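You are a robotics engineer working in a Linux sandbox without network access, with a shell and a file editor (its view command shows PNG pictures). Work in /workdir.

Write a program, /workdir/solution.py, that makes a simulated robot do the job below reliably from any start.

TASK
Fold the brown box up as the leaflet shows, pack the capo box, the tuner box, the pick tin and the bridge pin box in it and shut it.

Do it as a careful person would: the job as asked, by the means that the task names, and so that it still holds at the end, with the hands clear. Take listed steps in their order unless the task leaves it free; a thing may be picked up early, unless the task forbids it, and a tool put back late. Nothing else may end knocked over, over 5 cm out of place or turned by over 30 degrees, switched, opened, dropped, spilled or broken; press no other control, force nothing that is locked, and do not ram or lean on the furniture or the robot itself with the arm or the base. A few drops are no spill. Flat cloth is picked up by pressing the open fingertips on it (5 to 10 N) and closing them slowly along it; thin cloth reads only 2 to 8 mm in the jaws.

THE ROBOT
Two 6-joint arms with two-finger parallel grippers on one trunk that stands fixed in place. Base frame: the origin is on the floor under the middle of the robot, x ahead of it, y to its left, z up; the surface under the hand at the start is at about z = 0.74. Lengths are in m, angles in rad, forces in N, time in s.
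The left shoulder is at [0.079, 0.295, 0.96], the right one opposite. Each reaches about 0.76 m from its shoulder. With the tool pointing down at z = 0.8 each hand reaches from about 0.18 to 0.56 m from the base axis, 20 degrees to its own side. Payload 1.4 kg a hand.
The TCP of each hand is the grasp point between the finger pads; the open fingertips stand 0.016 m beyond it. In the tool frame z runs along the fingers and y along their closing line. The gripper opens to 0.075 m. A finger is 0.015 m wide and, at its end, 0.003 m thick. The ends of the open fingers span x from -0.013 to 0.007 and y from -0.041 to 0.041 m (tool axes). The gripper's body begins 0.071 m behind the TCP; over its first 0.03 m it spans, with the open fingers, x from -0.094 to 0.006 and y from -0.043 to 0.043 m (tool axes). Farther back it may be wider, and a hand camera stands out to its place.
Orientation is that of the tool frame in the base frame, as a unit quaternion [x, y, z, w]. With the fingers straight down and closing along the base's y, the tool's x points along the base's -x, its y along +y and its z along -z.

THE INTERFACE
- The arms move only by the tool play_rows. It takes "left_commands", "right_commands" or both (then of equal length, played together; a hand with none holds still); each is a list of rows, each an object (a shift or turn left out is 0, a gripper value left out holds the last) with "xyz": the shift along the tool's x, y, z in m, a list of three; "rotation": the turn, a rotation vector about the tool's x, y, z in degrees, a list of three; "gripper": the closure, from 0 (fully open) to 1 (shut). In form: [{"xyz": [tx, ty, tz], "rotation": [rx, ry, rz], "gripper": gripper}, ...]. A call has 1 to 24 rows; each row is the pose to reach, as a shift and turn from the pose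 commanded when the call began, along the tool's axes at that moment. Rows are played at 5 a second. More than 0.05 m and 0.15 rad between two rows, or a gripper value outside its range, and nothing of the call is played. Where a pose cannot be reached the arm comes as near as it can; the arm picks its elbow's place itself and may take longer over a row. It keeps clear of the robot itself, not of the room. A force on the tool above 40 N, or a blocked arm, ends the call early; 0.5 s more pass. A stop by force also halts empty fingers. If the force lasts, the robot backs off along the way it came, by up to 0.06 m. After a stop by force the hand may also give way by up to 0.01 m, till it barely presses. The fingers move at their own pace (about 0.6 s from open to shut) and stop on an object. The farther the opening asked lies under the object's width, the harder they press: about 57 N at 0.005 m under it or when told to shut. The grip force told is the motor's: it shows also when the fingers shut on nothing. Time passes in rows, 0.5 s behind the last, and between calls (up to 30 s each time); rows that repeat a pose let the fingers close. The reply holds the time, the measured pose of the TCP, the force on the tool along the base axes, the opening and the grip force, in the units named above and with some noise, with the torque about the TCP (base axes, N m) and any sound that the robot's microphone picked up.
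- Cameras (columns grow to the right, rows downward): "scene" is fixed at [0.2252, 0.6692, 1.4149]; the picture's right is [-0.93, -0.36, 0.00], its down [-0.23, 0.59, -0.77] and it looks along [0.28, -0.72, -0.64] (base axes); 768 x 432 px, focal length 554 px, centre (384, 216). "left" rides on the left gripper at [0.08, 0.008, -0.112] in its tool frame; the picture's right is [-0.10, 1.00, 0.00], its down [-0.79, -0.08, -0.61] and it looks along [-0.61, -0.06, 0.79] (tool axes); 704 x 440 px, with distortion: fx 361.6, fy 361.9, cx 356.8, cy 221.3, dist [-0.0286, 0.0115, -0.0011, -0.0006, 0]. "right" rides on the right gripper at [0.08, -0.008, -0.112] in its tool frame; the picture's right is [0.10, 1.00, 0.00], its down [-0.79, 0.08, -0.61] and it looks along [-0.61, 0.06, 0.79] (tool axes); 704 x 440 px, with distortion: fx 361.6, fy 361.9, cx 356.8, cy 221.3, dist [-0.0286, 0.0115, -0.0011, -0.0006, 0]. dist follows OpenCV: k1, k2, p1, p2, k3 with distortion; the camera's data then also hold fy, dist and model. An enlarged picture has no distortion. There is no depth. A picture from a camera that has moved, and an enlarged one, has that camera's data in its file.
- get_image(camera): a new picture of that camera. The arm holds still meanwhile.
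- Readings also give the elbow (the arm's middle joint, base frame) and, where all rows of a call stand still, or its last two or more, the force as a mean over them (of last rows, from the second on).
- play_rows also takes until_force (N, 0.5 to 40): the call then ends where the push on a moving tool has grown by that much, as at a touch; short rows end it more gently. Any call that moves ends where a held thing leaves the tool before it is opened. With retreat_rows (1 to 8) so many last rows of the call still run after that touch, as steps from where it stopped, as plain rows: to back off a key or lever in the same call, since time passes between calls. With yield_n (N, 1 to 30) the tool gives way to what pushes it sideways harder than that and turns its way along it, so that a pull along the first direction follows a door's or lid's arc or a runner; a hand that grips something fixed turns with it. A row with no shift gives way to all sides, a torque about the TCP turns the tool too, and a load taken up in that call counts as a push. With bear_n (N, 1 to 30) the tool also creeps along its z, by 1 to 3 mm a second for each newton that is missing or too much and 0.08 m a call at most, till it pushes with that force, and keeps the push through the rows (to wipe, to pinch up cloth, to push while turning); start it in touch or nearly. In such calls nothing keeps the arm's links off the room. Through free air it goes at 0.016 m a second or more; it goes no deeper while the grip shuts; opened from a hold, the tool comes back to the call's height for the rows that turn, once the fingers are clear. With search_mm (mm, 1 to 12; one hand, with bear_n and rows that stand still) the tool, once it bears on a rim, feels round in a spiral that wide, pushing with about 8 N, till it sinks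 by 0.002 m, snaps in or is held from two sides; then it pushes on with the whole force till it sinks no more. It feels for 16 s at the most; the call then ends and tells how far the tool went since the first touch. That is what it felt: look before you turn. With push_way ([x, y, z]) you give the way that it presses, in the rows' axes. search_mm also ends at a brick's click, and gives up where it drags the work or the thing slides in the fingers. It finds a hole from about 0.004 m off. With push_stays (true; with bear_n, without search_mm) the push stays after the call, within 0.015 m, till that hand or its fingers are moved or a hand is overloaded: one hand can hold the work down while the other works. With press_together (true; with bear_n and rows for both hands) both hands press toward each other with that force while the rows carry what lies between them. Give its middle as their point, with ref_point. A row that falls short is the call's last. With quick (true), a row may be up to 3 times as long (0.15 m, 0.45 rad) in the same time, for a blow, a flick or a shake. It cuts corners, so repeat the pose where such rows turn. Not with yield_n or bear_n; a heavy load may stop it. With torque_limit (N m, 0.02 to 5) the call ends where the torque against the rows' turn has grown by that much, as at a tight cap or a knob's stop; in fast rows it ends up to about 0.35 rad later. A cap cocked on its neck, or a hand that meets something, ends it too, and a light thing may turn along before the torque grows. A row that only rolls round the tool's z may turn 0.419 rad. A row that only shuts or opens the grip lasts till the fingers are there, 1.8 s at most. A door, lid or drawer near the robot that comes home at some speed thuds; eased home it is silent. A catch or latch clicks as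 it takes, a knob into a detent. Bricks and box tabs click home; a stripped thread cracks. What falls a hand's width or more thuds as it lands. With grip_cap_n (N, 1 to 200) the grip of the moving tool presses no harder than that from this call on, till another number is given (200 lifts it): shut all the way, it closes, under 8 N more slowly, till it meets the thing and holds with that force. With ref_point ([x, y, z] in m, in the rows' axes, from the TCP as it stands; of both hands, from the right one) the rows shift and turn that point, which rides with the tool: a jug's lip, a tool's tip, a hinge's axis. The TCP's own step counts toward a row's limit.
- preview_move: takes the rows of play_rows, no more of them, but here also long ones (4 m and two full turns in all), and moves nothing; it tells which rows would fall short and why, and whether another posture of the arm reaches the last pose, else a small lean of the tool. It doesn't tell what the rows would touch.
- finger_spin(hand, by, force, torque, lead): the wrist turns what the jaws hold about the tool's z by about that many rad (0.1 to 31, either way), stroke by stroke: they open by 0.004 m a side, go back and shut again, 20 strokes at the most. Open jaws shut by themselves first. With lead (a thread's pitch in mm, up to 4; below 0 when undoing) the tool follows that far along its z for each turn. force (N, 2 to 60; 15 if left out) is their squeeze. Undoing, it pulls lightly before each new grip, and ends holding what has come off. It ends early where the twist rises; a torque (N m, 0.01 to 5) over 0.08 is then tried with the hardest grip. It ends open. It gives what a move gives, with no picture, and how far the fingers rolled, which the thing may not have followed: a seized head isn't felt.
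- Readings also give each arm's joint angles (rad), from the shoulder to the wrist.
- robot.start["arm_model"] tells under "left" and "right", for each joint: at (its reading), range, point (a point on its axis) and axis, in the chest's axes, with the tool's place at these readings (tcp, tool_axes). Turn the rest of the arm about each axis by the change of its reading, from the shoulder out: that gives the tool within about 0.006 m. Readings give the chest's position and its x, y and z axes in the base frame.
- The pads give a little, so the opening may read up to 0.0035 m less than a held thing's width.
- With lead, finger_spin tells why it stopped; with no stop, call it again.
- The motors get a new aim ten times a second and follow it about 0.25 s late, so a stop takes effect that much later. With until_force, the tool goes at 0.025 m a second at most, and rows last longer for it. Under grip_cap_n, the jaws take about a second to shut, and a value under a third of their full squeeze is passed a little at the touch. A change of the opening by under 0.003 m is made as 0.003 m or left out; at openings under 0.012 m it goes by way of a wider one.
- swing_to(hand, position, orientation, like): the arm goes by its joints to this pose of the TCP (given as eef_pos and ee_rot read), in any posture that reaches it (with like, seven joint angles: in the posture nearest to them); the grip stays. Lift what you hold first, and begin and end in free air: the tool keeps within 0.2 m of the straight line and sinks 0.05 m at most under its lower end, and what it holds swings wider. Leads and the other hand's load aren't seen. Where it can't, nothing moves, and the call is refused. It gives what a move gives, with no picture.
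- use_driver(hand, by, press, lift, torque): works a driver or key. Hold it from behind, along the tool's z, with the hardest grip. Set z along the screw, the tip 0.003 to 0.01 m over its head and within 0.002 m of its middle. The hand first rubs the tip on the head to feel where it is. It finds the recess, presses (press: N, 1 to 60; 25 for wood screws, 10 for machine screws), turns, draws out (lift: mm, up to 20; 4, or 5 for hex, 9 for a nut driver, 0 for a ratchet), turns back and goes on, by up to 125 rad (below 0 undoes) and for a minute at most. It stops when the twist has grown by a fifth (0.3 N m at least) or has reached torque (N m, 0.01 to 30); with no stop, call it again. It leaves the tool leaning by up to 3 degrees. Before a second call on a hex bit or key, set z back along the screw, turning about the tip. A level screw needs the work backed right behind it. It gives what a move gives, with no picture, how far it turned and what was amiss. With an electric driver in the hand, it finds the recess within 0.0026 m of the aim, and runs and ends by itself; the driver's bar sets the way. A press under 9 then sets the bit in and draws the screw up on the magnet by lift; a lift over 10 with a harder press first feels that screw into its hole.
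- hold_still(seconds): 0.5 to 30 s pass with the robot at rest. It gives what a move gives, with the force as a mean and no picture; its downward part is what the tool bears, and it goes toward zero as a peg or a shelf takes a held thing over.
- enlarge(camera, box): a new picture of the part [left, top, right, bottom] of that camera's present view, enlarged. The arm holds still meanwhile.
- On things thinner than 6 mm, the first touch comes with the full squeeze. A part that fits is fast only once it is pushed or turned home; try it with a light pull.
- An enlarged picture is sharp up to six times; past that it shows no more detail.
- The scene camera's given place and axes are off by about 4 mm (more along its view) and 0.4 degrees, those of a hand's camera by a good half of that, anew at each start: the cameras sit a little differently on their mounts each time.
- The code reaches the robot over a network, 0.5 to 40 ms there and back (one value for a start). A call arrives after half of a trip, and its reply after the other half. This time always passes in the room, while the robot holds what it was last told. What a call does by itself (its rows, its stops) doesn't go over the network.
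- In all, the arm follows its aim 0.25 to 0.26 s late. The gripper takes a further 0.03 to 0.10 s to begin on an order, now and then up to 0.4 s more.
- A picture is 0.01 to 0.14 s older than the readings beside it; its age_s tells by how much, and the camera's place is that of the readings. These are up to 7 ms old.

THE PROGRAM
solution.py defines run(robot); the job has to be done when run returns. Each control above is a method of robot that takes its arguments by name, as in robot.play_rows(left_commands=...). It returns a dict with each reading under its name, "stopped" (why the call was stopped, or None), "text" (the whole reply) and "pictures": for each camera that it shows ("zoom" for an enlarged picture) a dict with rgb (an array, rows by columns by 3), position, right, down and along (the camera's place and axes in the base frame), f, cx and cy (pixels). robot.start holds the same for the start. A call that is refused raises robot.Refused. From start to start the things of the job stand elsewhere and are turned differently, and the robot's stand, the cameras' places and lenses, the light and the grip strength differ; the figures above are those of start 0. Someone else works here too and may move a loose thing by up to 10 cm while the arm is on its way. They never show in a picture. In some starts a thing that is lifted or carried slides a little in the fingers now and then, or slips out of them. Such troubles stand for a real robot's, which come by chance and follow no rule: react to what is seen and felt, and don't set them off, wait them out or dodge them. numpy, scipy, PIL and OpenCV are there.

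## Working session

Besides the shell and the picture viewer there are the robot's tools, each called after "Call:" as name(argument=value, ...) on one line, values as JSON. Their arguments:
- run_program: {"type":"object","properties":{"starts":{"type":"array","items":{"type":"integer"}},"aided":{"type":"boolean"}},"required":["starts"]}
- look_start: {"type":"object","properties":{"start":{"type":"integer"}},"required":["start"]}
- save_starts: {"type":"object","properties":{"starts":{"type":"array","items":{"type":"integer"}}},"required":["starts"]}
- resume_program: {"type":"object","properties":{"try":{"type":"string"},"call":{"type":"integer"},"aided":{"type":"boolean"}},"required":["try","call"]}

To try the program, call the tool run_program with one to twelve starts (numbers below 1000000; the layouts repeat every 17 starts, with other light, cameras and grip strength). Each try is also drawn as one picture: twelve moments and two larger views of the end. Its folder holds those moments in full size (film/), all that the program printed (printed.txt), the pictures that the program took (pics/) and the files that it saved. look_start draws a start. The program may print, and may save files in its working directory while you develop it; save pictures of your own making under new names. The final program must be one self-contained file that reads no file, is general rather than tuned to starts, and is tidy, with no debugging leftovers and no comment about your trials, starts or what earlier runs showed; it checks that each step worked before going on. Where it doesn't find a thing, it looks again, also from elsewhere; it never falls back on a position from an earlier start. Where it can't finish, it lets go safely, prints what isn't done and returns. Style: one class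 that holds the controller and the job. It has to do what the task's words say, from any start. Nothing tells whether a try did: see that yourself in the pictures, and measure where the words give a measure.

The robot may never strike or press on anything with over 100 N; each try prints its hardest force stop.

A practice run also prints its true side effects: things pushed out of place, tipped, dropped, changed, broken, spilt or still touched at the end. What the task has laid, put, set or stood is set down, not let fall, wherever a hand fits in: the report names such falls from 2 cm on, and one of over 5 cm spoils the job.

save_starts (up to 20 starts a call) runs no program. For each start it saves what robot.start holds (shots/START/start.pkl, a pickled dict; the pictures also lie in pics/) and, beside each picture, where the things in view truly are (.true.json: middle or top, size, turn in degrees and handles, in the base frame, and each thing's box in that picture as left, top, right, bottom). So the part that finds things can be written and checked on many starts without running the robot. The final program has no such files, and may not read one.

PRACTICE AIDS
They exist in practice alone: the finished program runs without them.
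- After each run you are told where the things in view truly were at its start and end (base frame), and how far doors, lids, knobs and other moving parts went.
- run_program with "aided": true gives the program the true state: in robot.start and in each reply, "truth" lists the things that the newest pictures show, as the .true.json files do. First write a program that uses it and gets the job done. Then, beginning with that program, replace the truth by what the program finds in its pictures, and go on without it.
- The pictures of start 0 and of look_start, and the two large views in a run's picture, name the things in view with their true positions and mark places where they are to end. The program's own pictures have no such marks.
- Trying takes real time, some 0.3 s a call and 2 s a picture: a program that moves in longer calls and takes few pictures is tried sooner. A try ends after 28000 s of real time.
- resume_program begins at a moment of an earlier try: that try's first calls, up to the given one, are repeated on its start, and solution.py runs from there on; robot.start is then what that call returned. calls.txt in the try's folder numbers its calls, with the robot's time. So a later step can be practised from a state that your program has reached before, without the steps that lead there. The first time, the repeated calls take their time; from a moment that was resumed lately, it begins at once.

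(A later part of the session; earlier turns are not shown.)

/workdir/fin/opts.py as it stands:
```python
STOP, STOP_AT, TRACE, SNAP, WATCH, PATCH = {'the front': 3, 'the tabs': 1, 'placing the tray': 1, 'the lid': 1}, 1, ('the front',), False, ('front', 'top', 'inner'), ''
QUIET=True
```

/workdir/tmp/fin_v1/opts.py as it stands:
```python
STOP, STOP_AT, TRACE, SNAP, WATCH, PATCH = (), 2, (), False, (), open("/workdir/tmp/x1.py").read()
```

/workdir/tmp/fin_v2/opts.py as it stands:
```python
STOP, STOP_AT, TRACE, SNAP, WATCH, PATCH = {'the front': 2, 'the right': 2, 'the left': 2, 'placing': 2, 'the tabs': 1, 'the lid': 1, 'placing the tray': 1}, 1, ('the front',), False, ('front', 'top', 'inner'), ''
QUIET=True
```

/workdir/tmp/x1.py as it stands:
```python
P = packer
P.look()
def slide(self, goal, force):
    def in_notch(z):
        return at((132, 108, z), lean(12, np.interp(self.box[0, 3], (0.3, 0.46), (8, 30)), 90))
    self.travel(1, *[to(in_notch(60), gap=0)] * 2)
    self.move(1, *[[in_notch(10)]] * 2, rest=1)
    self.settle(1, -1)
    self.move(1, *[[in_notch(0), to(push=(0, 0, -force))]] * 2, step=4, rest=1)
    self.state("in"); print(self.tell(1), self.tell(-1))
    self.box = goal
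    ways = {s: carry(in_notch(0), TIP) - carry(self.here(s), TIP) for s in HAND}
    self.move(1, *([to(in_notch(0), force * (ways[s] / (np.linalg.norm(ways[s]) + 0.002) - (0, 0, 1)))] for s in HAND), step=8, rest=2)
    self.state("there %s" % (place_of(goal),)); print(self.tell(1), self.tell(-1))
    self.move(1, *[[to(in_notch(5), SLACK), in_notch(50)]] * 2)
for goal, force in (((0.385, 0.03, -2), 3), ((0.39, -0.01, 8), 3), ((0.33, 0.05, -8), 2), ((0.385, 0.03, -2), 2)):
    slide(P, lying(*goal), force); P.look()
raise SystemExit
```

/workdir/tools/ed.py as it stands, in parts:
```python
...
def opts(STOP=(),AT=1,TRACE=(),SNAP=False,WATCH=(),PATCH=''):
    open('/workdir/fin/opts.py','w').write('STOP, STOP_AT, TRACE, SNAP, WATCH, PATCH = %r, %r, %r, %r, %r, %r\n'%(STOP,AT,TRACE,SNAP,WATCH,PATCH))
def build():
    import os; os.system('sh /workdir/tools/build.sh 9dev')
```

```bash
cd /workdir; cut -c1-170 runs/109_start3/log.txt | tail -n +10
```

```text
  roll_front:1067 c193 t=372 box 414 31 z742 yaw 5 tilt 0 top=40 inner=74 front=52
         l tip [34. 87. 17.] err [-6.  0. -6.] gap 2.0 | r tip [-83.  45.  44.] err [-2.  3. -1.] gap 69.8
  roll_front:1068 c194 t=373 box 415 30 z742 yaw 6 tilt 0 inner=74 top=40 front=74
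         l tip [34. 85. 17.] err [-6. -2. -6.] gap 2.0 | r tip [-44.  44.  48.] err [-3.  2. -2.] gap 70.0
  roll_front:1069 c195 t=375 box 417 30 z744 yaw 7 tilt 1 top=40 inner=74 front=78
         l tip [34. 85. 17.] err [-6. -2. -7.] gap 2.0 | r tip [-53.  46.  45.] err [ 1.  4. -4.] gap 38.0
  roll_front:1079 c196 t=376 box 417 30 z741 yaw 7 tilt 0 top=45 inner=83 front=79
         l tip [35. 85. 17.] err [-5. -2. -7.] gap 2.0 | r tip [-55.  46.  35.] err [ 1.  4. -2.] gap 31.5
  roll_front:1079 c197 t=378 box 417 30 z741 yaw 6 tilt 0 top=46 inner=98 front=86
         l tip [35. 85. 17.] err [-5. -2. -7.] gap 2.0 | r tip [-55.  46.  28.] err [ 4.  4. -0.] gap 25.5
  roll_front:1079 c198 t=379 box 417 30 z741 yaw 6 tilt 0 top=53 inner=109 front=89
         l tip [35. 85. 17.] err [-5. -2. -7.] gap 2.0 | r tip [-57.  45.  25.] err [5. 3. 2.] gap 16.8
  roll_front:1079 c199 t=380 box 417 30 z741 yaw 6 tilt 0 top=64 inner=115 front=90
         l tip [35. 85. 17.] err [-5. -2. -7.] gap 2.0 | r tip [-58.  45.  24.] err [6. 3. 4.] gap 10.3
  roll_front:1081 c201 t=385 box 418 29 z746 yaw 5 tilt 4 top=66 inner=114 front=90
         l tip [20. 91. 80.] err [ 3.  3. -4.] gap 40.0 | r tip [-60.  45.  23.] err [4. 3. 4.] gap 8.5
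  press_tabs:1093 c202 t=387 box 418 29 z742 yaw 4 tilt 0 inner=120 front=90 top=58
         l tip [-64.  49.  58.] err [-1. -1. -2.] gap 0.0 | r tip [-65.  42.  18.] err [ 0. -0.  3.] gap 10.5
  press_tabs:1095 c208 t=395 box 418 29 z741 yaw 4 tilt 0 inner=108 front=90 top=70
         l tip [-66.  54.  45.] err [-3.  4. -4.] gap 0.0 | r tip [-65.  42.  18.] err [ 1. -0.  2.] gap 11.0
  press_tabs:1098 c210 t=398 box 418 29 z741 yaw 4 tilt 0 inner=109 front=90 top=71
         l tip [-66.  54.  46.] err [-3.  4. -3.] gap 0.0 | r tip [-66.  42.  18.] err [0. 0. 2.] gap 9.5
  press_tabs:1100 c211 t=399 box 418 29 z741 yaw 4 tilt 0 inner=107 front=90 top=72
         l tip [-66.  54.  46.] err [-3.  4. -3.] gap 0.0 | r tip [-66.  43.  16.] err [-1.  1.  1.] gap 15.5
  press_tabs:1098 c213 t=401 box 418 29 z741 yaw 4 tilt 0 inner=107 front=90 top=73
         l tip [-64.  54.  46.] err [-1.  4. -3.] gap 0.0 | r tip [-65.  42.  16.] err [0. 0. 1.] gap 9.0
   >> call 214 t=402.7 heard: click, click
  press_tabs:1100 c214 t=403 box 419 29 z741 yaw 4 tilt 0 inner=98 front=91 top=81
         l tip [-64.  54.  45.] err [-1.  4. -4.] gap 0.0 | r tip [-66.  42.  16.] err [-0. -0.  1.] gap 16.0
  press_tabs:1103 c215 t=406 box 419 29 z741 yaw 4 tilt 0 inner=98 top=81 front=90
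         l tip [-63.  52.  48.] err [-0.  2. -1.] gap 0.0 | r tip [-58.  42.  20.] err [-3.  0. -2.] gap 60.0
  press_tabs:1104 c216 t=408 box 419 29 z741 yaw 4 tilt 0 top=81 inner=98 front=89
         l tip [-61.  79.  86.] err [ 2. -1. -4.] gap 0.0 | r tip [-54.  73.  78.] err [ 1.  1. -2.] gap 60.0
  look[216] t=411 box 411 32 5 off -8 3 1 front=90 top=98(81) inner=90(98)
stop before placing the tray
end c219 t=411 box 419 29 z741 yaw 4 tilt 0 top=81 inner=98 front=89
TRIES {'the right ears': 2, 'the front wall': 2} troubles ()
```

```bash
cd /workdir; python3 -c "
import sys; sys.path.insert(0,'/workdir/tools'); from ed import *
opts(); open('/workdir/fin/opts.py','a').write('QUIET=True\n'); build()"
```

```text
(no output)
```

Call:
run_program(starts=[23,25,28,30,31,33,20,32], aided=true)

```text
start 23: the program ran to its end; ended at 682 s after 406 calls; force stops 0; side effects: none; picture: runs/110_start23/film.png
truly, at the start (base frame, m): brown box middle [0.39, -0.003, 0.741], turned -98.0 degrees; capo box middle [0.272, 0.23, 0.749], turned 118.0 degrees; brown box inside top [0.391, -0.003, 0.743], turned -98.0 degrees; tuner box middle [0.324, -0.281, 0.749], turned 13.0 degrees; pick tin middle [0.458, 0.201, 0.748], turned 67.0 degrees; bridge pin box middle [0.443, -0.197, 0.748], turned -74.0 degrees; brown box left front ear middle [0.311, 0.118, 0.741], turned to -0.0 degrees (shut 90.0, open 0.0); brown box right side middle [0.375, -0.111, 0.741], turned to 0.0 degrees (shut 90.0, open 0.0); brown box left side middle [0.404, 0.105, 0.741], turned to 0.0 degrees (shut 90.0, open 0.0); brown box front wall middle [0.299, 0.009, 0.741], turned to -0.0 degrees (shut 90.0, open 0.0); brown box wall top middle [0.273, 0.013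, 0.741], turned to -0.0 degrees (shut 90.0, open 0.0); brown box right front ear middle [0.282, -0.098, 0.741], turned to -0.0 degrees (shut 90.0, open 0.0); brown box inner wall middle [0.248, 0.016, 0.741], turned to 0.0 degrees (shut 90.0, open 0.0); brown box right back ear middle [0.466, -0.123, 0.741], turned to 0.0 degrees (shut 90.0, open 0.0); power plug middle [0.41, -0.341, 0.746], turned -90.0 degrees; brown box left back ear middle [0.495, 0.093, 0.741], turned to 0.0 degrees (shut 90.0, open 0.0)
truly, at the end (base frame, m): brown box middle [0.393, -0.012, 0.741], turned -87.0 degrees; brown box right lid wing middle [0.401, -0.094, 0.769], turned to 89.1 degrees (shut 90.0, open 0.0); brown box right side middle [0.397, -0.099, 0.764], turned to 89.2 degrees (shut 90.0, open 0.0); brown box left lid wing middle [0.393, 0.07, 0.769], turned to 89.7 degrees (shut 90.0, open 0.0); brown box left side middle [0.388, 0.075, 0.764], turned to 89.2 degrees (shut 90.0, open 0.0); brown box right front ear middle [0.33, -0.074, 0.764], turned to 89.6 degrees (shut 90.0, open 0.0); brown box left front ear middle [0.324, 0.043, 0.764], turned to 89.6 degrees (shut 90.0, open 0.0); brown box wall top middle [0.327, -0.016, 0.787], turned to 83.7 degrees (shut 90.0, open 0.0); brown box lid middle [0.4, -0.012, 0.786], turned to 93.3 degrees (shut 90.0, open 0.0); brown box lid flap middle [0.335, -0.015, 0.767], turned to 86.3 degrees (shut 90.0, open 0.0); brown box inner wall middle [0.33, -0.015, 0.765], turned to 95.4 degrees (shut 90.0, open 0.0); brown box front wall middle [0.323, -0.016, 0.764], turned to 89.4 degrees (shut 90.0, open 0.0); brown box back wall middle [0.463, -0.008, 0.764], turned to 87.2 degrees (shut 90.0, open 0.0); power plug middle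 [0.41, -0.341, 0.746], turned -90.0 degrees; power lead middle [0.302, -0.362, 0.743]; power plug middle [0.41, -0.383, 0.746], turned -90.0 degrees
truly, parts that move: brown box left front ear turns from 90 (shut) to 0 (open) degrees: -0 at the start, -78.6 to 160.5 on the way, 89.6 at the end; brown box right side turns from 90 (shut) to 0 (open) degrees: 0 at the start, 0 to 160.1 on the way, 89.2 at the end; brown box left side turns from 90 (shut) to 0 (open) degrees: 0 at the start, 0 to 160.9 on the way, 89.2 at the end; brown box front wall turns from 90 (shut) to 0 (open) degrees: -0 at the start, -3.5 to 90.7 on the way, 89.4 at the end; brown box wall top turns from 90 (shut) to 0 (open) degrees: -0 at the start, -1 to 85.3 on the way, 83.7 at the end; brown box right front ear turns from 90 (shut) to 0 (open) degrees: -0 at the start, -76.1 to 162.4 on the way, 89.6 at the end; brown box inner wall turns from 90 (shut) to 0 (open) degrees: 0 at the start, -1 to 126.6 on the way, 95.4 at the end; brown box right back ear turns from 90 (shut) to 0 (open) degrees: 0 at the start, -76.1 to 169.5 on the way, 89.5 at the end
The box is folded, packed and shut.
end c406 t=682 box 393 -12 z741 yaw 3 tilt 0 Rwing=89 Rside=89 Lwing=90 Lside=89 Rfear=90 Lfear=90 top=84 lid=93 Lbear=89 tuck=86
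TRIES {} troubles ()

start 25: the program ran to its end; ended at 755 s after 467 calls; force stops 0; side effects: none; picture: runs/110_start25/film.png
truly, at the start (base frame, m): brown box middle [0.301, 0.048, 0.741], turned -100.0 degrees; capo box middle [0.296, 0.251, 0.749], turned 150.0 degrees; brown box inside top [0.302, 0.048, 0.743], turned -100.0 degrees; tuner box middle [0.324, -0.208, 0.749], turned -77.0 degrees; pick tin middle [0.354, 0.349, 0.748], turned 167.0 degrees; bridge pin box middle [0.409, -0.165, 0.748], turned 94.0 degrees; brown box left side middle [0.32, 0.156, 0.741], turned to 0.0 degrees (shut 90.0, open 0.0); brown box left back ear middle [0.41, 0.139, 0.741], turned to 0.0 degrees (shut 90.0, open 0.0); brown box right side middle [0.281, -0.059, 0.741], turned to 0.0 degrees (shut 90.0, open 0.0); brown box left front ear middle [0.228, 0.172, 0.741], turned to -0.0 degrees (shut 90.0, open 0.0); brown box right back ear middle [0.371, -0.075, 0.741], turned to 0.0 degrees (shut 90.0, open 0.0); brown box back wall middle [0.391, 0.032, 0.741], turned to -0.0 degrees (shut 90.0, open 0.0); brown box left lid wing middle [0.497, 0.113, 0.741], turned to 0.0 degrees (shut 90.0, open 0.0); brown box right front ear middle [0.189, -0.042, 0.741], turned to -0.0 degrees (shut 90.0, open 0.0); brown box right lid wing middle [0.461, -0.081, 0.741], turned to 0.0 degrees (shut 90.0, open 0.0); brown box front wall middle [0.211, 0.065, 0.741], turned to -0.0 degrees (shut 90.0, open 0.0)
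truly, at the end (base frame, m): brown box middle [0.394, 0.028, 0.741], turned -95.0 degrees; brown box left lid wing middle [0.405, 0.11, 0.769], turned to 88.8 degrees (shut 90.0, open 0.0); brown box left side middle [0.401, 0.115, 0.764], turned to 89.2 degrees (shut 90.0, open 0.0); brown box right lid wing middle [0.392, -0.054, 0.769], turned to 88.9 degrees (shut 90.0, open 0.0); brown box right side middle [0.387, -0.058, 0.764], turned to 89.2 degrees (shut 90.0, open 0.0); brown box left front ear middle [0.333, 0.092, 0.764], turned to 89.6 degrees (shut 90.0, open 0.0); brown box right front ear middle [0.324, -0.024, 0.764], turned to 89.6 degrees (shut 90.0, open 0.0); brown box wall top middle [0.328, 0.034, 0.787], turned to 82.9 degrees (shut 90.0, open 0.0); brown box lid middle [0.401, 0.028, 0.786], turned to 93.2 degrees (shut 90.0, open 0.0); brown box lid flap middle [0.337, 0.033, 0.767], turned to 86.4 degrees (shut 90.0, open 0.0); brown box inner wall middle [0.332, 0.033, 0.765], turned to 96.2 degrees (shut 90.0, open 0.0); brown box front wall middle [0.325, 0.034, 0.764], turned to 89.4 degrees (shut 90.0, open 0.0); brown box back wall middle [0.464, 0.023, 0.764], turned to 87.2 degrees (shut 90.0, open 0.0); power plug middle [0.36, -0.291, 0.746], turned -90.0 degrees; power plug middle [0.36, -0.333, 0.746], turned -90.0 degrees; power lead middle [0.252, -0.312, 0.743]
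truly, parts that move: brown box left side turns from 90 (shut) to 0 (open) degrees: 0 at the start, 0 to 160 on the way, 89.2 at the end; brown box left back ear turns from 90 (shut) to 0 (open) degrees: 0 at the start, -75.2 to 168 on the way, 89.5 at the end; brown box right side turns from 90 (shut) to 0 (open) degrees: 0 at the start, 0 to 160 on the way, 89.2 at the end; brown box left front ear turns from 90 (shut) to 0 (open) degrees: -0 at the start, -75.3 to 161 on the way, 89.6 at the end; brown box right back ear turns from 90 (shut) to 0 (open) degrees: 0 at the start, -72.4 to 168.4 on the way, 89.4 at the end; brown box back wall turns from 90 (shut) to 0 (open) degrees: -0 at the start, -0.5 to 90.6 on the way, 87.2 at the end; brown box left lid wing turns from 90 (shut) to 0 (open) degrees: 0 at the start, 0 to 159.9 on the way, 88.8 at the end; brown box right front ear turns from 90 (shut) to 0 (open) degrees: -0 at the start, -75.9 to 157.1 on the way, 89.6 at the end
The box is folded, packed and shut.
end c467 t=755 box 394 28 z741 yaw -5 tilt 0 Lwing=89 Lside=89 Rwing=89 Rside=89 Lfear=90 Rfear=90 top=83 lid=93 Rbear=89 Lbear=90 tuck=86
TRIES {'drawing the blank out': 3, 'shutting the lid': 2} troubles ()

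start 28: the program ran to its end; ended at 823 s after 508 calls; force stops 0; side effects: none; picture: runs/110_start28/film.png
truly, at the start (base frame, m): brown box middle [0.366, -0.052, 0.741], turned -80.0 degrees; capo box middle [0.281, 0.149, 0.749], turned 98.0 degrees; brown box inside top [0.367, -0.051, 0.743], turned -80.0 degrees; tuner box middle [0.563, -0.176, 0.749], turned 177.0 degrees; pick tin middle [0.574, 0.168, 0.748], turned 11.0 degrees; bridge pin box middle [0.342, -0.324, 0.748], turned 126.0 degrees; brown box right front ear middle [0.292, -0.175, 0.741], turned to -0.0 degrees (shut 90.0, open 0.0); brown box left side middle [0.347, 0.056, 0.741], turned to 0.0 degrees (shut 90.0, open 0.0); brown box right side middle [0.385, -0.159, 0.741], turned to 0.0 degrees (shut 90.0, open 0.0); brown box left front ear middle [0.254, 0.039, 0.741], turned to -0.0 degrees (shut 90.0, open 0.0); brown box left back ear middle [0.437, 0.071, 0.741], turned to 0.0 degrees (shut 90.0, open 0.0); brown box front wall middle [0.275, -0.067, 0.741], turned to -0.0 degrees (shut 90.0, open 0.0); brown box right back ear middle [0.474, -0.143, 0.741], turned to 0.0 degrees (shut 90.0, open 0.0); brown box wall top middle [0.25, -0.072, 0.741], turned to -0.0 degrees (shut 90.0, open 0.0); brown box inner wall middle [0.225, -0.076, 0.741], turned to 0.0 degrees (shut 90.0, open 0.0); power plug middle [0.36, -0.391, 0.746], turned -90.0 degrees
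truly, at the end (base frame, m): brown box middle [0.38, -0.029, 0.741], turned -89.0 degrees; capo box middle [0.405, 0.008, 0.752], turned 91.0 degrees; brown box inside top [0.382, -0.029, 0.743], turned -89.0 degrees; tuner box middle [0.402, -0.065, 0.752], turned -89.0 degrees; pick tin middle [0.402, 0.014, 0.769], turned -90.0 degrees; bridge pin box middle [0.342, -0.324, 0.748], turned 126.0 degrees; brown box left lid wing middle [0.481, 0.055, 0.837], turned to 87.0 degrees (shut 90.0, open 0.0); brown box right lid wing middle [0.483, -0.11, 0.837], turned to 91.4 degrees (shut 90.0, open 0.0); brown box left side middle [0.379, 0.057, 0.764], turned to 89.6 degrees (shut 90.0, open 0.0); brown box right side middle [0.382, -0.116, 0.764], turned to 89.7 degrees (shut 90.0, open 0.0); brown box right front ear middle [0.315, -0.088, 0.764], turned to 89.6 degrees (shut 90.0, open 0.0); brown box left front ear middle [0.314, 0.028, 0.764], turned to 89.6 degrees (shut 90.0, open 0.0); brown box wall top middle [0.314, -0.03, 0.787], turned to 84.6 degrees (shut 90.0, open 0.0); brown box lid flap middle [0.498, -0.028, 0.908], turned to 49.5 degrees (shut 90.0, open 0.0); brown box left back ear middle [0.447, 0.033, 0.764], turned to 86.2 degrees (shut 90.0, open 0.0); brown box right back ear middle [0.449, -0.09, 0.764], turned to 84.9 degrees (shut 90.0, open 0.0)
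truly, parts that move: brown box right front ear turns from 90 (shut) to 0 (open) degrees: -0 at the start, -76.6 to 161.6 on the way, 89.6 at the end; brown box left side turns from 90 (shut) to 0 (open) degrees: 0 at the start, 0 to 160.5 on the way, 89.6 at the end; brown box right side turns from 90 (shut) to 0 (open) degrees: 0 at the start, 0 to 160.3 on the way, 89.7 at the end; brown box left front ear turns from 90 (shut) to 0 (open) degrees: -0 at the start, -77.4 to 163.6 on the way, 89.6 at the end; brown box left back ear turns from 90 (shut) to 0 (open) degrees: 0 at the start, -77.4 to 169 on the way, 86.2 at the end; brown box front wall turns from 90 (shut) to 0 (open) degrees: -0 at the start, -2.9 to 90.7 on the way, 89.4 at the end; brown box right back ear turns from 90 (shut) to 0 (open) degrees: 0 at the start, -76.6 to 165.2 on the way, 84.9 at the end; brown box wall top turns from 90 (shut) to 0 (open) degrees: -0 at the start, -1.2 to 85.9 on the way, 84.6 at the end
Trouble with packing the capo box: the capo box is not to be found
Trouble with packing the capo box: the capo box is not to be found
Trouble with packing the capo box: the capo box is not to be found
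Trouble with packing the capo box: the capo box is not to be found
Trouble with packing the capo box: the capo box is not to be found
Gave up: packing the capo box failed again and again. Not done: packing the capo box, packing the bridge pin box, shutting the lid
end c508 t=822 box 380 -29 z741 yaw 1 tilt 0 Lwing=87 Rwing=91 Lside=90 Rside=90 Rfear=90 Lfear=90 top=85 tuck=50 Lbear=86 Rbear=85
TRIES {'packing the capo box': 6} troubles ('packing the capo box', 'packing the capo box', 'packing the capo box', 'packing the capo box', 'packing the capo box')

start 30: the program ran to its end; ended at 713 s after 428 calls; force stops 0; side effects: none; picture: runs/110_start30/film.png
truly, at the start (base frame, m): brown box middle [0.42, -0.018, 0.741], turned -93.0 degrees; capo box middle [0.454, 0.197, 0.749], turned -116.0 degrees; brown box inside top [0.422, -0.018, 0.743], turned -93.0 degrees; tuner box middle [0.366, -0.22, 0.749], turned -70.0 degrees; pick tin middle [0.272, 0.278, 0.748], turned -90.0 degrees; bridge pin box middle [0.573, -0.241, 0.748], turned 158.0 degrees; brown box left front ear middle [0.332, 0.097, 0.741], turned to -0.0 degrees (shut 90.0, open 0.0); brown box right front ear middle [0.32, -0.121, 0.741], turned to -0.0 degrees (shut 90.0, open 0.0); brown box right side middle [0.414, -0.127, 0.741], turned to 0.0 degrees (shut 90.0, open 0.0); brown box left side middle [0.427, 0.091, 0.741], turned to 0.0 degrees (shut 90.0, open 0.0); brown box wall top middle [0.303, -0.011, 0.741], turned to -0.0 degrees (shut 90.0, open 0.0); brown box front wall middle [0.329, -0.012, 0.741], turned to -0.0 degrees (shut 90.0, open 0.0); brown box inner wall middle [0.277, -0.009, 0.741], turned to 0.0 degrees (shut 90.0, open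 0.0); brown box right back ear middle [0.505, -0.132, 0.741], turned to 0.0 degrees (shut 90.0, open 0.0); power plug middle [0.41, -0.341, 0.746], turned -90.0 degrees; brown box left back ear middle [0.518, 0.086, 0.741], turned to 0.0 degrees (shut 90.0, open 0.0)
truly, at the end (base frame, m): brown box middle [0.383, -0.03, 0.741], turned -91.0 degrees; brown box right lid wing middle [0.386, -0.113, 0.769], turned to 89.2 degrees (shut 90.0, open 0.0); brown box right side middle [0.381, -0.117, 0.764], turned to 89.8 degrees (shut 90.0, open 0.0); brown box left lid wing middle [0.389, 0.052, 0.769], turned to 89.4 degrees (shut 90.0, open 0.0); brown box left side middle [0.384, 0.056, 0.764], turned to 89.3 degrees (shut 90.0, open 0.0); brown box right front ear middle [0.316, -0.087, 0.764], turned to 89.6 degrees (shut 90.0, open 0.0); brown box left front ear middle [0.318, 0.029, 0.764], turned to 89.6 degrees (shut 90.0, open 0.0); brown box wall top middle [0.317, -0.029, 0.787], turned to 83.5 degrees (shut 90.0, open 0.0); brown box lid middle [0.39, -0.031, 0.785], turned to 93.7 degrees (shut 90.0, open 0.0); brown box lid flap middle [0.325, -0.03, 0.766], turned to 85.9 degrees (shut 90.0, open 0.0); brown box inner wall middle [0.321, -0.029, 0.765], turned to 95.6 degrees (shut 90.0, open 0.0); brown box front wall middle [0.313, -0.029, 0.764], turned to 89.4 degrees (shut 90.0, open 0.0); brown box back wall middle [0.453, -0.031, 0.764], turned to 87.2 degrees (shut 90.0, open 0.0); power lead middle [0.302, -0.362, 0.743]; power plug middle [0.41, -0.383, 0.746], turned -90.0 degrees; patch plug middle [0.42, -0.429, 0.747], turned -90.0 degrees
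truly, parts that move: brown box left front ear turns from 90 (shut) to 0 (open) degrees: -0 at the start, -77.9 to 163.6 on the way, 89.6 at the end; brown box right front ear turns from 90 (shut) to 0 (open) degrees: -0 at the start, -76.6 to 159.8 on the way, 89.6 at the end; brown box right side turns from 90 (shut) to 0 (open) degrees: 0 at the start, 0 to 160.3 on the way, 89.8 at the end; brown box left side turns from 90 (shut) to 0 (open) degrees: 0 at the start, 0 to 160.7 on the way, 89.3 at the end; brown box wall top turns from 90 (shut) to 0 (open) degrees: -0 at the start, -0.9 to 85.3 on the way, 83.5 at the end; brown box front wall turns from 90 (shut) to 0 (open) degrees: -0 at the start, -4.2 to 90.7 on the way, 89.4 at the end; brown box inner wall turns from 90 (shut) to 0 (open) degrees: 0 at the start, -0.9 to 131.2 on the way, 95.6 at the end; brown box right back ear turns from 90 (shut) to 0 (open) degrees: 0 at the start, -76.5 to 170.8 on the way, 89.4 at the end
Trouble with creasing the ends: the inner wall is not in the left hand
The box is folded, packed and shut.
end c428 t=712 box 383 -30 z741 yaw -1 tilt 0 Rwing=89 Rside=90 Lwing=89 Lside=89 Rfear=90 Lfear=90 top=84 lid=94 Rbear=89 Lbear=89
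TRIES {'creasing the ends': 2} troubles ('creasing the ends',)

start 31: the program ran to its end; ended at 716 s after 450 calls; force stops 0; side effects: none; picture: runs/110_start31/film.png
truly, at the start (base frame, m): brown box middle [0.381, -0.081, 0.741], turned -95.0 degrees; capo box middle [0.286, 0.107, 0.749], turned 12.0 degrees; brown box inside top [0.382, -0.081, 0.743], turned -95.0 degrees; tuner box middle [0.384, -0.309, 0.749], turned -147.0 degrees; pick tin middle [0.459, 0.148, 0.748], turned 17.0 degrees; bridge pin box middle [0.586, -0.276, 0.748], turned 151.0 degrees; brown box left front ear middle [0.295, 0.035, 0.741], turned to -0.0 degrees (shut 90.0, open 0.0); brown box left side middle [0.389, 0.028, 0.741], turned to 0.0 degrees (shut 90.0, open 0.0); brown box front wall middle [0.289, -0.073, 0.741], turned to -0.0 degrees (shut 90.0, open 0.0); brown box wall top middle [0.263, -0.071, 0.741], turned to -0.0 degrees (shut 90.0, open 0.0); brown box inner wall middle [0.238, -0.069, 0.741], turned to 0.0 degrees (shut 90.0, open 0.0); brown box left back ear middle [0.48, 0.021, 0.741], turned to 0.0 degrees (shut 90.0, open 0.0); brown box right front ear middle [0.278, -0.182, 0.741], turned to -0.0 degrees (shut 90.0, open 0.0); brown box right side middle [0.372, -0.19, 0.741], turned to 0.0 degrees (shut 90.0, open 0.0); brown box back wall middle [0.472, -0.088, 0.741], turned to -0.0 degrees (shut 90.0, open 0.0); brown box right back ear middle [0.463, -0.197, 0.741], turned to 0.0 degrees (shut 90.0, open 0.0)
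truly, at the end (base frame, m): brown box middle [0.401, -0.027, 0.741], turned -90.0 degrees; capo box middle [0.422, 0.007, 0.752], turned -89.0 degrees; brown box inside top [0.403, -0.027, 0.743], turned -90.0 degrees; tuner box middle [0.425, -0.061, 0.752], turned -91.0 degrees; pick tin middle [0.371, 0.016, 0.751], turned 90.0 degrees; bridge pin box middle [0.586, -0.276, 0.748], turned 151.0 degrees; brown box right lid wing middle [0.504, -0.109, 0.834], turned to 90.1 degrees (shut 90.0, open 0.0); brown box left lid wing middle [0.503, 0.056, 0.834], turned to 87.1 degrees (shut 90.0, open 0.0); brown box right side middle [0.401, -0.114, 0.764], turned to 89.5 degrees (shut 90.0, open 0.0); brown box left side middle [0.401, 0.06, 0.764], turned to 88.7 degrees (shut 90.0, open 0.0); brown box left front ear middle [0.335, 0.031, 0.765], turned to 89.8 degrees (shut 90.0, open 0.0); brown box right front ear middle [0.335, -0.086, 0.764], turned to 89.6 degrees (shut 90.0, open 0.0); brown box wall top middle [0.335, -0.028, 0.787], turned to 83.5 degrees (shut 90.0, open 0.0); brown box lid flap middle [0.52, -0.027, 0.905], turned to 50.0 degrees (shut 90.0, open 0.0); brown box right back ear middle [0.469, -0.088, 0.764], turned to 85.5 degrees (shut 90.0, open 0.0); brown box left back ear middle [0.468, 0.035, 0.764], turned to 86.5 degrees (shut 90.0, open 0.0)
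truly, parts that move: brown box left front ear turns from 90 (shut) to 0 (open) degrees: -0 at the start, -78.7 to 163 on the way, 89.8 at the end; brown box left side turns from 90 (shut) to 0 (open) degrees: 0 at the start, 0 to 160.9 on the way, 88.7 at the end; brown box front wall turns from 90 (shut) to 0 (open) degrees: -0 at the start, -4.2 to 90.7 on the way, 89.4 at the end; brown box wall top turns from 90 (shut) to 0 (open) degrees: -0 at the start, -1.3 to 84.8 on the way, 83.5 at the end; brown box inner wall turns from 90 (shut) to 0 (open) degrees: 0 at the start, -1.5 to 130.1 on the way, 95.5 at the end; brown box left back ear turns from 90 (shut) to 0 (open) degrees: 0 at the start, -78.7 to 169.6 on the way, 86.5 at the end; brown box right front ear turns from 90 (shut) to 0 (open) degrees: -0 at the start, -76.5 to 161 on the way, 89.6 at the end; brown box right side turns from 90 (shut) to 0 (open) degrees: 0 at the start, 0 to 160.2 on the way, 89.5 at the end
Trouble with packing the bridge pin box: the bridge pin box is not where it was
Trouble with packing the bridge pin box: the bridge pin box is not where it was
Trouble with packing the bridge pin box: the bridge pin box is not where it was
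Trouble with packing the bridge pin box: the bridge pin box is not where it was
Trouble with packing the bridge pin box: the bridge pin box is not where it was
Trouble with packing the bridge pin box: the bridge pin box is not where it was
Gave up: packing the bridge pin box failed again and again. Not done: packing the bridge pin box, shutting the lid
end c450 t=716 box 401 -27 z741 yaw 0 tilt 0 Rwing=90 Lwing=87 Rside=90 Lside=89 Lfear=90 Rfear=90 top=84 tuck=50 Rbear=86 Lbear=86
TRIES {'packing the bridge pin box': 6} troubles ('packing the bridge pin box', 'packing the bridge pin box', 'packing the bridge pin box', 'packing the bridge pin box', 'packing the bridge pin box', 'packing the bridge pin box')

start 33: the program ran to its end; ended at 655 s after 398 calls; force stops 0; side effects: none; picture: runs/110_start33/film.png
truly, at the start (base frame, m): brown box middle [0.365, -0.007, 0.741], turned -110.0 degrees; capo box middle [0.275, 0.288, 0.749], turned -57.0 degrees; brown box inside top [0.367, -0.007, 0.743], turned -110.0 degrees; tuner box middle [0.254, -0.182, 0.749], turned 90.0 degrees; pick tin middle [0.292, 0.204, 0.748], turned -23.0 degrees; bridge pin box middle [0.359, -0.271, 0.748], turned 155.0 degrees; brown box left front ear middle [0.314, 0.128, 0.741], turned to -0.0 degrees (shut 90.0, open 0.0); brown box left side middle [0.403, 0.096, 0.741], turned to 0.0 degrees (shut 90.0, open 0.0); brown box front wall middle [0.279, 0.025, 0.741], turned to -0.0 degrees (shut 90.0, open 0.0); brown box wall top middle [0.255, 0.034, 0.741], turned to -0.0 degrees (shut 90.0, open 0.0); brown box inner wall middle [0.231, 0.042, 0.741], turned to 0.0 degrees (shut 90.0, open 0.0); brown box right side middle [0.328, -0.109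, 0.741], turned to 0.0 degrees (shut 90.0, open 0.0); brown box left back ear middle [0.488, 0.065, 0.741], turned to 0.0 degrees (shut 90.0, open 0.0); brown box right front ear middle [0.239, -0.077, 0.741], turned to -0.0 degrees (shut 90.0, open 0.0); brown box right back ear middle [0.414, -0.14, 0.741], turned to 0.0 degrees (shut 90.0, open 0.0); brown box back wall middle [0.452, -0.038, 0.741], turned to -0.0 degrees (shut 90.0, open 0.0)
truly, at the end (base frame, m): brown box middle [0.399, 0.002, 0.741], turned -91.0 degrees; brown box left side middle [0.4, 0.088, 0.764], turned to 89.6 degrees (shut 90.0, open 0.0); brown box left lid wing middle [0.405, 0.084, 0.767], turned to 88.8 degrees (shut 90.0, open 0.0); brown box right lid wing middle [0.403, -0.081, 0.767], turned to 89.3 degrees (shut 90.0, open 0.0); brown box right side middle [0.398, -0.085, 0.764], turned to 89.6 degrees (shut 90.0, open 0.0); brown box left front ear middle [0.333, 0.06, 0.764], turned to 89.6 degrees (shut 90.0, open 0.0); brown box right front ear middle [0.332, -0.056, 0.764], turned to 89.6 degrees (shut 90.0, open 0.0); brown box wall top middle [0.333, 0.002, 0.787], turned to 83.8 degrees (shut 90.0, open 0.0); brown box lid middle [0.406, 0.002, 0.784], turned to 95.0 degrees (shut 90.0, open 0.0); brown box inner wall middle [0.337, 0.002, 0.765], turned to 95.3 degrees (shut 90.0, open 0.0); brown box lid flap middle [0.341, 0.002, 0.763], turned to 84.6 degrees (shut 90.0, open 0.0); brown box front wall middle [0.329, 0.002, 0.764], turned to 89.4 degrees (shut 90.0, open 0.0); brown box back wall middle [0.469, 0.001, 0.764], turned to 87.3 degrees (shut 90.0, open 0.0); power plug middle [0.36, -0.341, 0.746], turned -90.0 degrees; fret brush middle [0.442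, 0.367, 0.76], turned -6.0 degrees; power plug middle [0.36, -0.383, 0.746], turned -90.0 degrees
truly, parts that move: brown box left front ear turns from 90 (shut) to 0 (open) degrees: -0 at the start, -78.9 to 164.4 on the way, 89.6 at the end; brown box left side turns from 90 (shut) to 0 (open) degrees: 0 at the start, 0 to 161 on the way, 89.6 at the end; brown box front wall turns from 90 (shut) to 0 (open) degrees: -0 at the start, -3.3 to 90.7 on the way, 89.4 at the end; brown box wall top turns from 90 (shut) to 0 (open) degrees: -0 at the start, -1 to 85.5 on the way, 83.8 at the end; brown box inner wall turns from 90 (shut) to 0 (open) degrees: 0 at the start, -1.4 to 132.9 on the way, 95.3 at the end; brown box right side turns from 90 (shut) to 0 (open) degrees: 0 at the start, 0 to 160.2 on the way, 89.6 at the end; brown box left back ear turns from 90 (shut) to 0 (open) degrees: 0 at the start, -78.9 to 168.3 on the way, 89.4 at the end; brown box right front ear turns from 90 (shut) to 0 (open) degrees: -0 at the start, -76.5 to 161.5 on the way, 89.6 at the end
The box is folded, packed and shut.
end c398 t=655 box 399 2 z741 yaw -1 tilt 0 Lside=90 Lwing=89 Rwing=89 Rside=90 Lfear=90 Rfear=90 top=84 lid=95 Rbear=89 inner=95 tuck=85 front=89 back=87
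TRIES {} troubles ()

start 20: the program ran to its end; ended at 677 s after 411 calls; force stops 0; side effects: none; picture: runs/110_start20/film.png
truly, at the start (base frame, m): brown box middle [0.424, 0.08, 0.741], turned -80.0 degrees; capo box middle [0.275, 0.27, 0.749], turned 171.0 degrees; brown box inside top [0.426, 0.08, 0.743], turned -80.0 degrees; tuner box middle [0.459, -0.15, 0.749], turned 166.0 degrees; pick tin middle [0.374, 0.27, 0.748], turned 146.0 degrees; bridge pin box middle [0.34, -0.145, 0.748], turned -74.0 degrees; power plug middle [0.41, -0.467, 0.746], turned -90.0 degrees; power plug middle [0.41, -0.509, 0.746], turned -90.0 degrees; power lead middle [0.303, -0.488, 0.743]; patch plug middle [0.42, -0.421, 0.747], turned -90.0 degrees; patch lead middle [0.303, -0.4, 0.743]; patch plug middle [0.42, -0.379, 0.747], turned -90.0 degrees; power plug middle [0.41, -0.333, 0.746], turned -90.0 degrees; power lead middle [0.303, -0.312, 0.743]; brown box left front ear middle [0.313, 0.171, 0.741], turned to -0.0 degrees (shut 90.0, open 0.0); power plug middle [0.41, -0.291, 0.746], turned -90.0 degrees
truly, at the end (base frame, m): brown box middle [0.393, 0.033, 0.741], turned -94.0 degrees; brown box left lid wing middle [0.402, 0.115, 0.769], turned to 87.5 degrees (shut 90.0, open 0.0); brown box left side middle [0.398, 0.12, 0.764], turned to 89.2 degrees (shut 90.0, open 0.0); brown box right lid wing middle [0.392, -0.049, 0.769], turned to 91.4 degrees (shut 90.0, open 0.0); brown box right side middle [0.387, -0.054, 0.764], turned to 89.2 degrees (shut 90.0, open 0.0); brown box left front ear middle [0.331, 0.095, 0.764], turned to 89.6 degrees (shut 90.0, open 0.0); brown box right front ear middle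 [0.323, -0.021, 0.764], turned to 89.6 degrees (shut 90.0, open 0.0); brown box wall top middle [0.327, 0.037, 0.787], turned to 83.7 degrees (shut 90.0, open 0.0); brown box lid middle [0.4, 0.032, 0.786], turned to 93.0 degrees (shut 90.0, open 0.0); brown box lid flap middle [0.335, 0.037, 0.768], turned to 86.5 degrees (shut 90.0, open 0.0); brown box inner wall middle [0.331, 0.037, 0.765], turned to 95.3 degrees (shut 90.0, open 0.0); brown box front wall middle [0.324, 0.037, 0.764], turned to 89.4 degrees (shut 90.0, open 0.0); brown box back wall middle [0.463, 0.028, 0.764], turned to 87.2 degrees (shut 90.0, open 0.0); power plug middle [0.41, -0.291, 0.746], turned -90.0 degrees; power lead middle [0.303, -0.312, 0.743]; power plug middle [0.41, -0.333, 0.746], turned -90.0 degrees
truly, parts that move: brown box left front ear turns from 90 (shut) to 0 (open) degrees: -0 at the start, -75.2 to 161.8 on the way, 89.6 at the end; brown box front wall turns from 90 (shut) to 0 (open) degrees: -0 at the start, -4.4 to 90.7 on the way, 89.4 at the end; brown box wall top turns from 90 (shut) to 0 (open) degrees: -0 at the start, -1.2 to 85.4 on the way, 83.7 at the end; brown box inner wall turns from 90 (shut) to 0 (open) degrees: 0 at the start, -1.4 to 134 on the way, 95.3 at the end; brown box left side turns from 90 (shut) to 0 (open) degrees: 0 at the start, 0 to 159.9 on the way, 89.2 at the end; brown box right front ear turns from 90 (shut) to 0 (open) degrees: -0 at the start, -78.5 to 164.1 on the way, 89.6 at the end; brown box right side turns from 90 (shut) to 0 (open) degrees: 0 at the start, 0 to 160.8 on the way, 89.2 at the end; brown box back wall turns from 90 (shut) to 0 (open) degrees: -0 at the start, -0.8 to 90.6 on the way, 87.2 at the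 end
The box is folded, packed and shut.
end c411 t=677 box 393 33 z741 yaw -4 tilt 0 Lwing=88 Lside=89 Rwing=91 Rside=89 Lfear=90 Rfear=90 top=84 lid=93 Lbear=90 tuck=86
TRIES {} troubles ()

start 32: the program ran to its end; ended at 800 s after 508 calls; force stops 0; side effects: care case was pushed out of place; picture: runs/110_start32/film.png
truly, at the start (base frame, m): brown box middle [0.355, -0.131, 0.741], turned -77.0 degrees; capo box middle [0.262, 0.133, 0.749], turned -15.0 degrees; brown box inside top [0.357, -0.131, 0.743], turned -77.0 degrees; tuner box middle [0.512, -0.297, 0.749], turned -10.0 degrees; pick tin middle [0.43, 0.118, 0.748], turned -121.0 degrees; bridge pin box middle [0.431, -0.319, 0.748], turned -94.0 degrees; brown box left side middle [0.33, -0.025, 0.741], turned to 0.0 degrees (shut 90.0, open 0.0); brown box left front ear middle [0.238, -0.047, 0.741], turned to -0.0 degrees (shut 90.0, open 0.0); brown box left back ear middle [0.419, -0.004, 0.741], turned to 0.0 degrees (shut 90.0, open 0.0); brown box right front ear middle [0.289, -0.259, 0.741], turned to -0.0 degrees (shut 90.0, open 0.0); brown box right side middle [0.38, -0.238, 0.741], turned to 0.0 degrees (shut 90.0, open 0.0); brown box front wall middle [0.266, -0.153, 0.741], turned to -0.0 degrees (shut 90.0, open 0.0); brown box wall top middle [0.241, -0.159, 0.741], turned to -0.0 degrees (shut 90.0, open 0.0); brown box inner wall middle [0.216, -0.165, 0.741], turned to 0.0 degrees (shut 90.0, open 0.0); brown box back wall middle [0.444, -0.11, 0.741], turned to -0.0 degrees (shut 90.0, open 0.0); brown box right back ear middle [0.469, -0.216, 0.741], turned to 0.0 degrees (shut 90.0, open 0.0)
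truly, at the end (base frame, m): brown box middle [0.394, -0.024, 0.741], turned -89.0 degrees; brown box right lid wing middle [0.4, -0.106, 0.77], turned to 91.7 degrees (shut 90.0, open 0.0); brown box right side middle [0.396, -0.111, 0.764], turned to 89.2 degrees (shut 90.0, open 0.0); brown box left lid wing middle [0.397, 0.057, 0.77], turned to 92.3 degrees (shut 90.0, open 0.0); brown box left side middle [0.392, 0.062, 0.764], turned to 89.2 degrees (shut 90.0, open 0.0); brown box right front ear middle [0.33, -0.084, 0.764], turned to 89.6 degrees (shut 90.0, open 0.0); brown box left front ear middle [0.327, 0.032, 0.764], turned to 89.6 degrees (shut 90.0, open 0.0); brown box wall top middle [0.328, -0.026, 0.787], turned to 83.7 degrees (shut 90.0, open 0.0); brown box lid middle [0.401, -0.024, 0.786], turned to 92.9 degrees (shut 90.0, open 0.0); brown box lid flap middle [0.336, -0.026, 0.768], turned to 86.6 degrees (shut 90.0, open 0.0); brown box inner wall middle [0.332, -0.026, 0.765], turned to 95.3 degrees (shut 90.0, open 0.0); brown box front wall middle [0.325, -0.026, 0.764], turned to 89.4 degrees (shut 90.0, open 0.0); brown box back wall middle [0.464, -0.023, 0.764], turned to 87.2 degrees (shut 90.0, open 0.0); fret brush middle [0.492, 0.267, 0.76], turned -6.0 degrees; graphite bottle middle [0.562, 0.247, 0.769], turned -90.0 degrees; wax pot middle [0.487, 0.357, 0.765], turned -90.0 degrees
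truly, parts that move: brown box left side turns from 90 (shut) to 0 (open) degrees: 0 at the start, 0 to 160.6 on the way, 89.2 at the end; brown box left front ear turns from 90 (shut) to 0 (open) degrees: -0 at the start, -77.7 to 157 on the way, 89.6 at the end; brown box left back ear turns from 90 (shut) to 0 (open) degrees: 0 at the start, -76.3 to 169.4 on the way, 89.4 at the end; brown box right front ear turns from 90 (shut) to 0 (open) degrees: -0 at the start, -74.6 to 158.1 on the way, 89.6 at the end; brown box right side turns from 90 (shut) to 0 (open) degrees: 0 at the start, 0 to 159.8 on the way, 89.2 at the end; brown box front wall turns from 90 (shut) to 0 (open) degrees: -0 at the start, -3.7 to 90.7 on the way, 89.4 at the end; brown box wall top turns from 90 (shut) to 0 (open) degrees: -0 at the start, -1.3 to 85.2 on the way, 83.7 at the end; brown box inner wall turns from 90 (shut) to 0 (open) degrees: 0 at the start, -1.5 to 127.3 on the way, 95.3 at the end
Trouble with creasing the ends: the inner wall is not in the left hand
Trouble with packing the capo box: a pose was out of reach
Trouble with packing the capo box: stopped in row 1 (left hand): the held thing left the tool; the commanded pose is now the measured one
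Trouble with packing the capo box: a pose was out of reach
The box is folded, packed and shut.
end c508 t=800 box 394 -24 z741 yaw 1 tilt 0 Rwing=92 Rside=89 Lwing=92 Lside=89 Rfear=90 Lfear=90 top=84 lid=93 Lbear=89 Rbear=90 tuck=87
TRIES {'creasing the ends': 2, 'packing the capo box': 4} troubles ('creasing the ends', 'packing the capo box', 'packing the capo box', 'packing the capo box')
```

```bash
cd /workdir; ls runs | tail -20; wc -l fin/*.py; cat tools/build.sh
```

```text
098_start1
099_start12
100_start10
101_start10
102_start10
103_start12
104_start12
105_start12
106_start15
107_start15
108_start15
109_start3
110_start20
110_start23
110_start25
110_start28
110_start30
110_start31
110_start32
110_start33
  498 fin/1geo.py
  105 fin/2poses.py
  858 fin/3class.py
  166 fin/9dev.py
    2 fin/opts.py
 1629 total
#!/bin/sh
# build.sh [dev]: the final program, or with the development wrapper
cd /workdir; cat fin/1geo.py fin/2poses.py fin/3class.py > solution.py
for f in "$@"; do cat fin/$f.py >> solution.py; done
python3 -m py_compile solution.py
```

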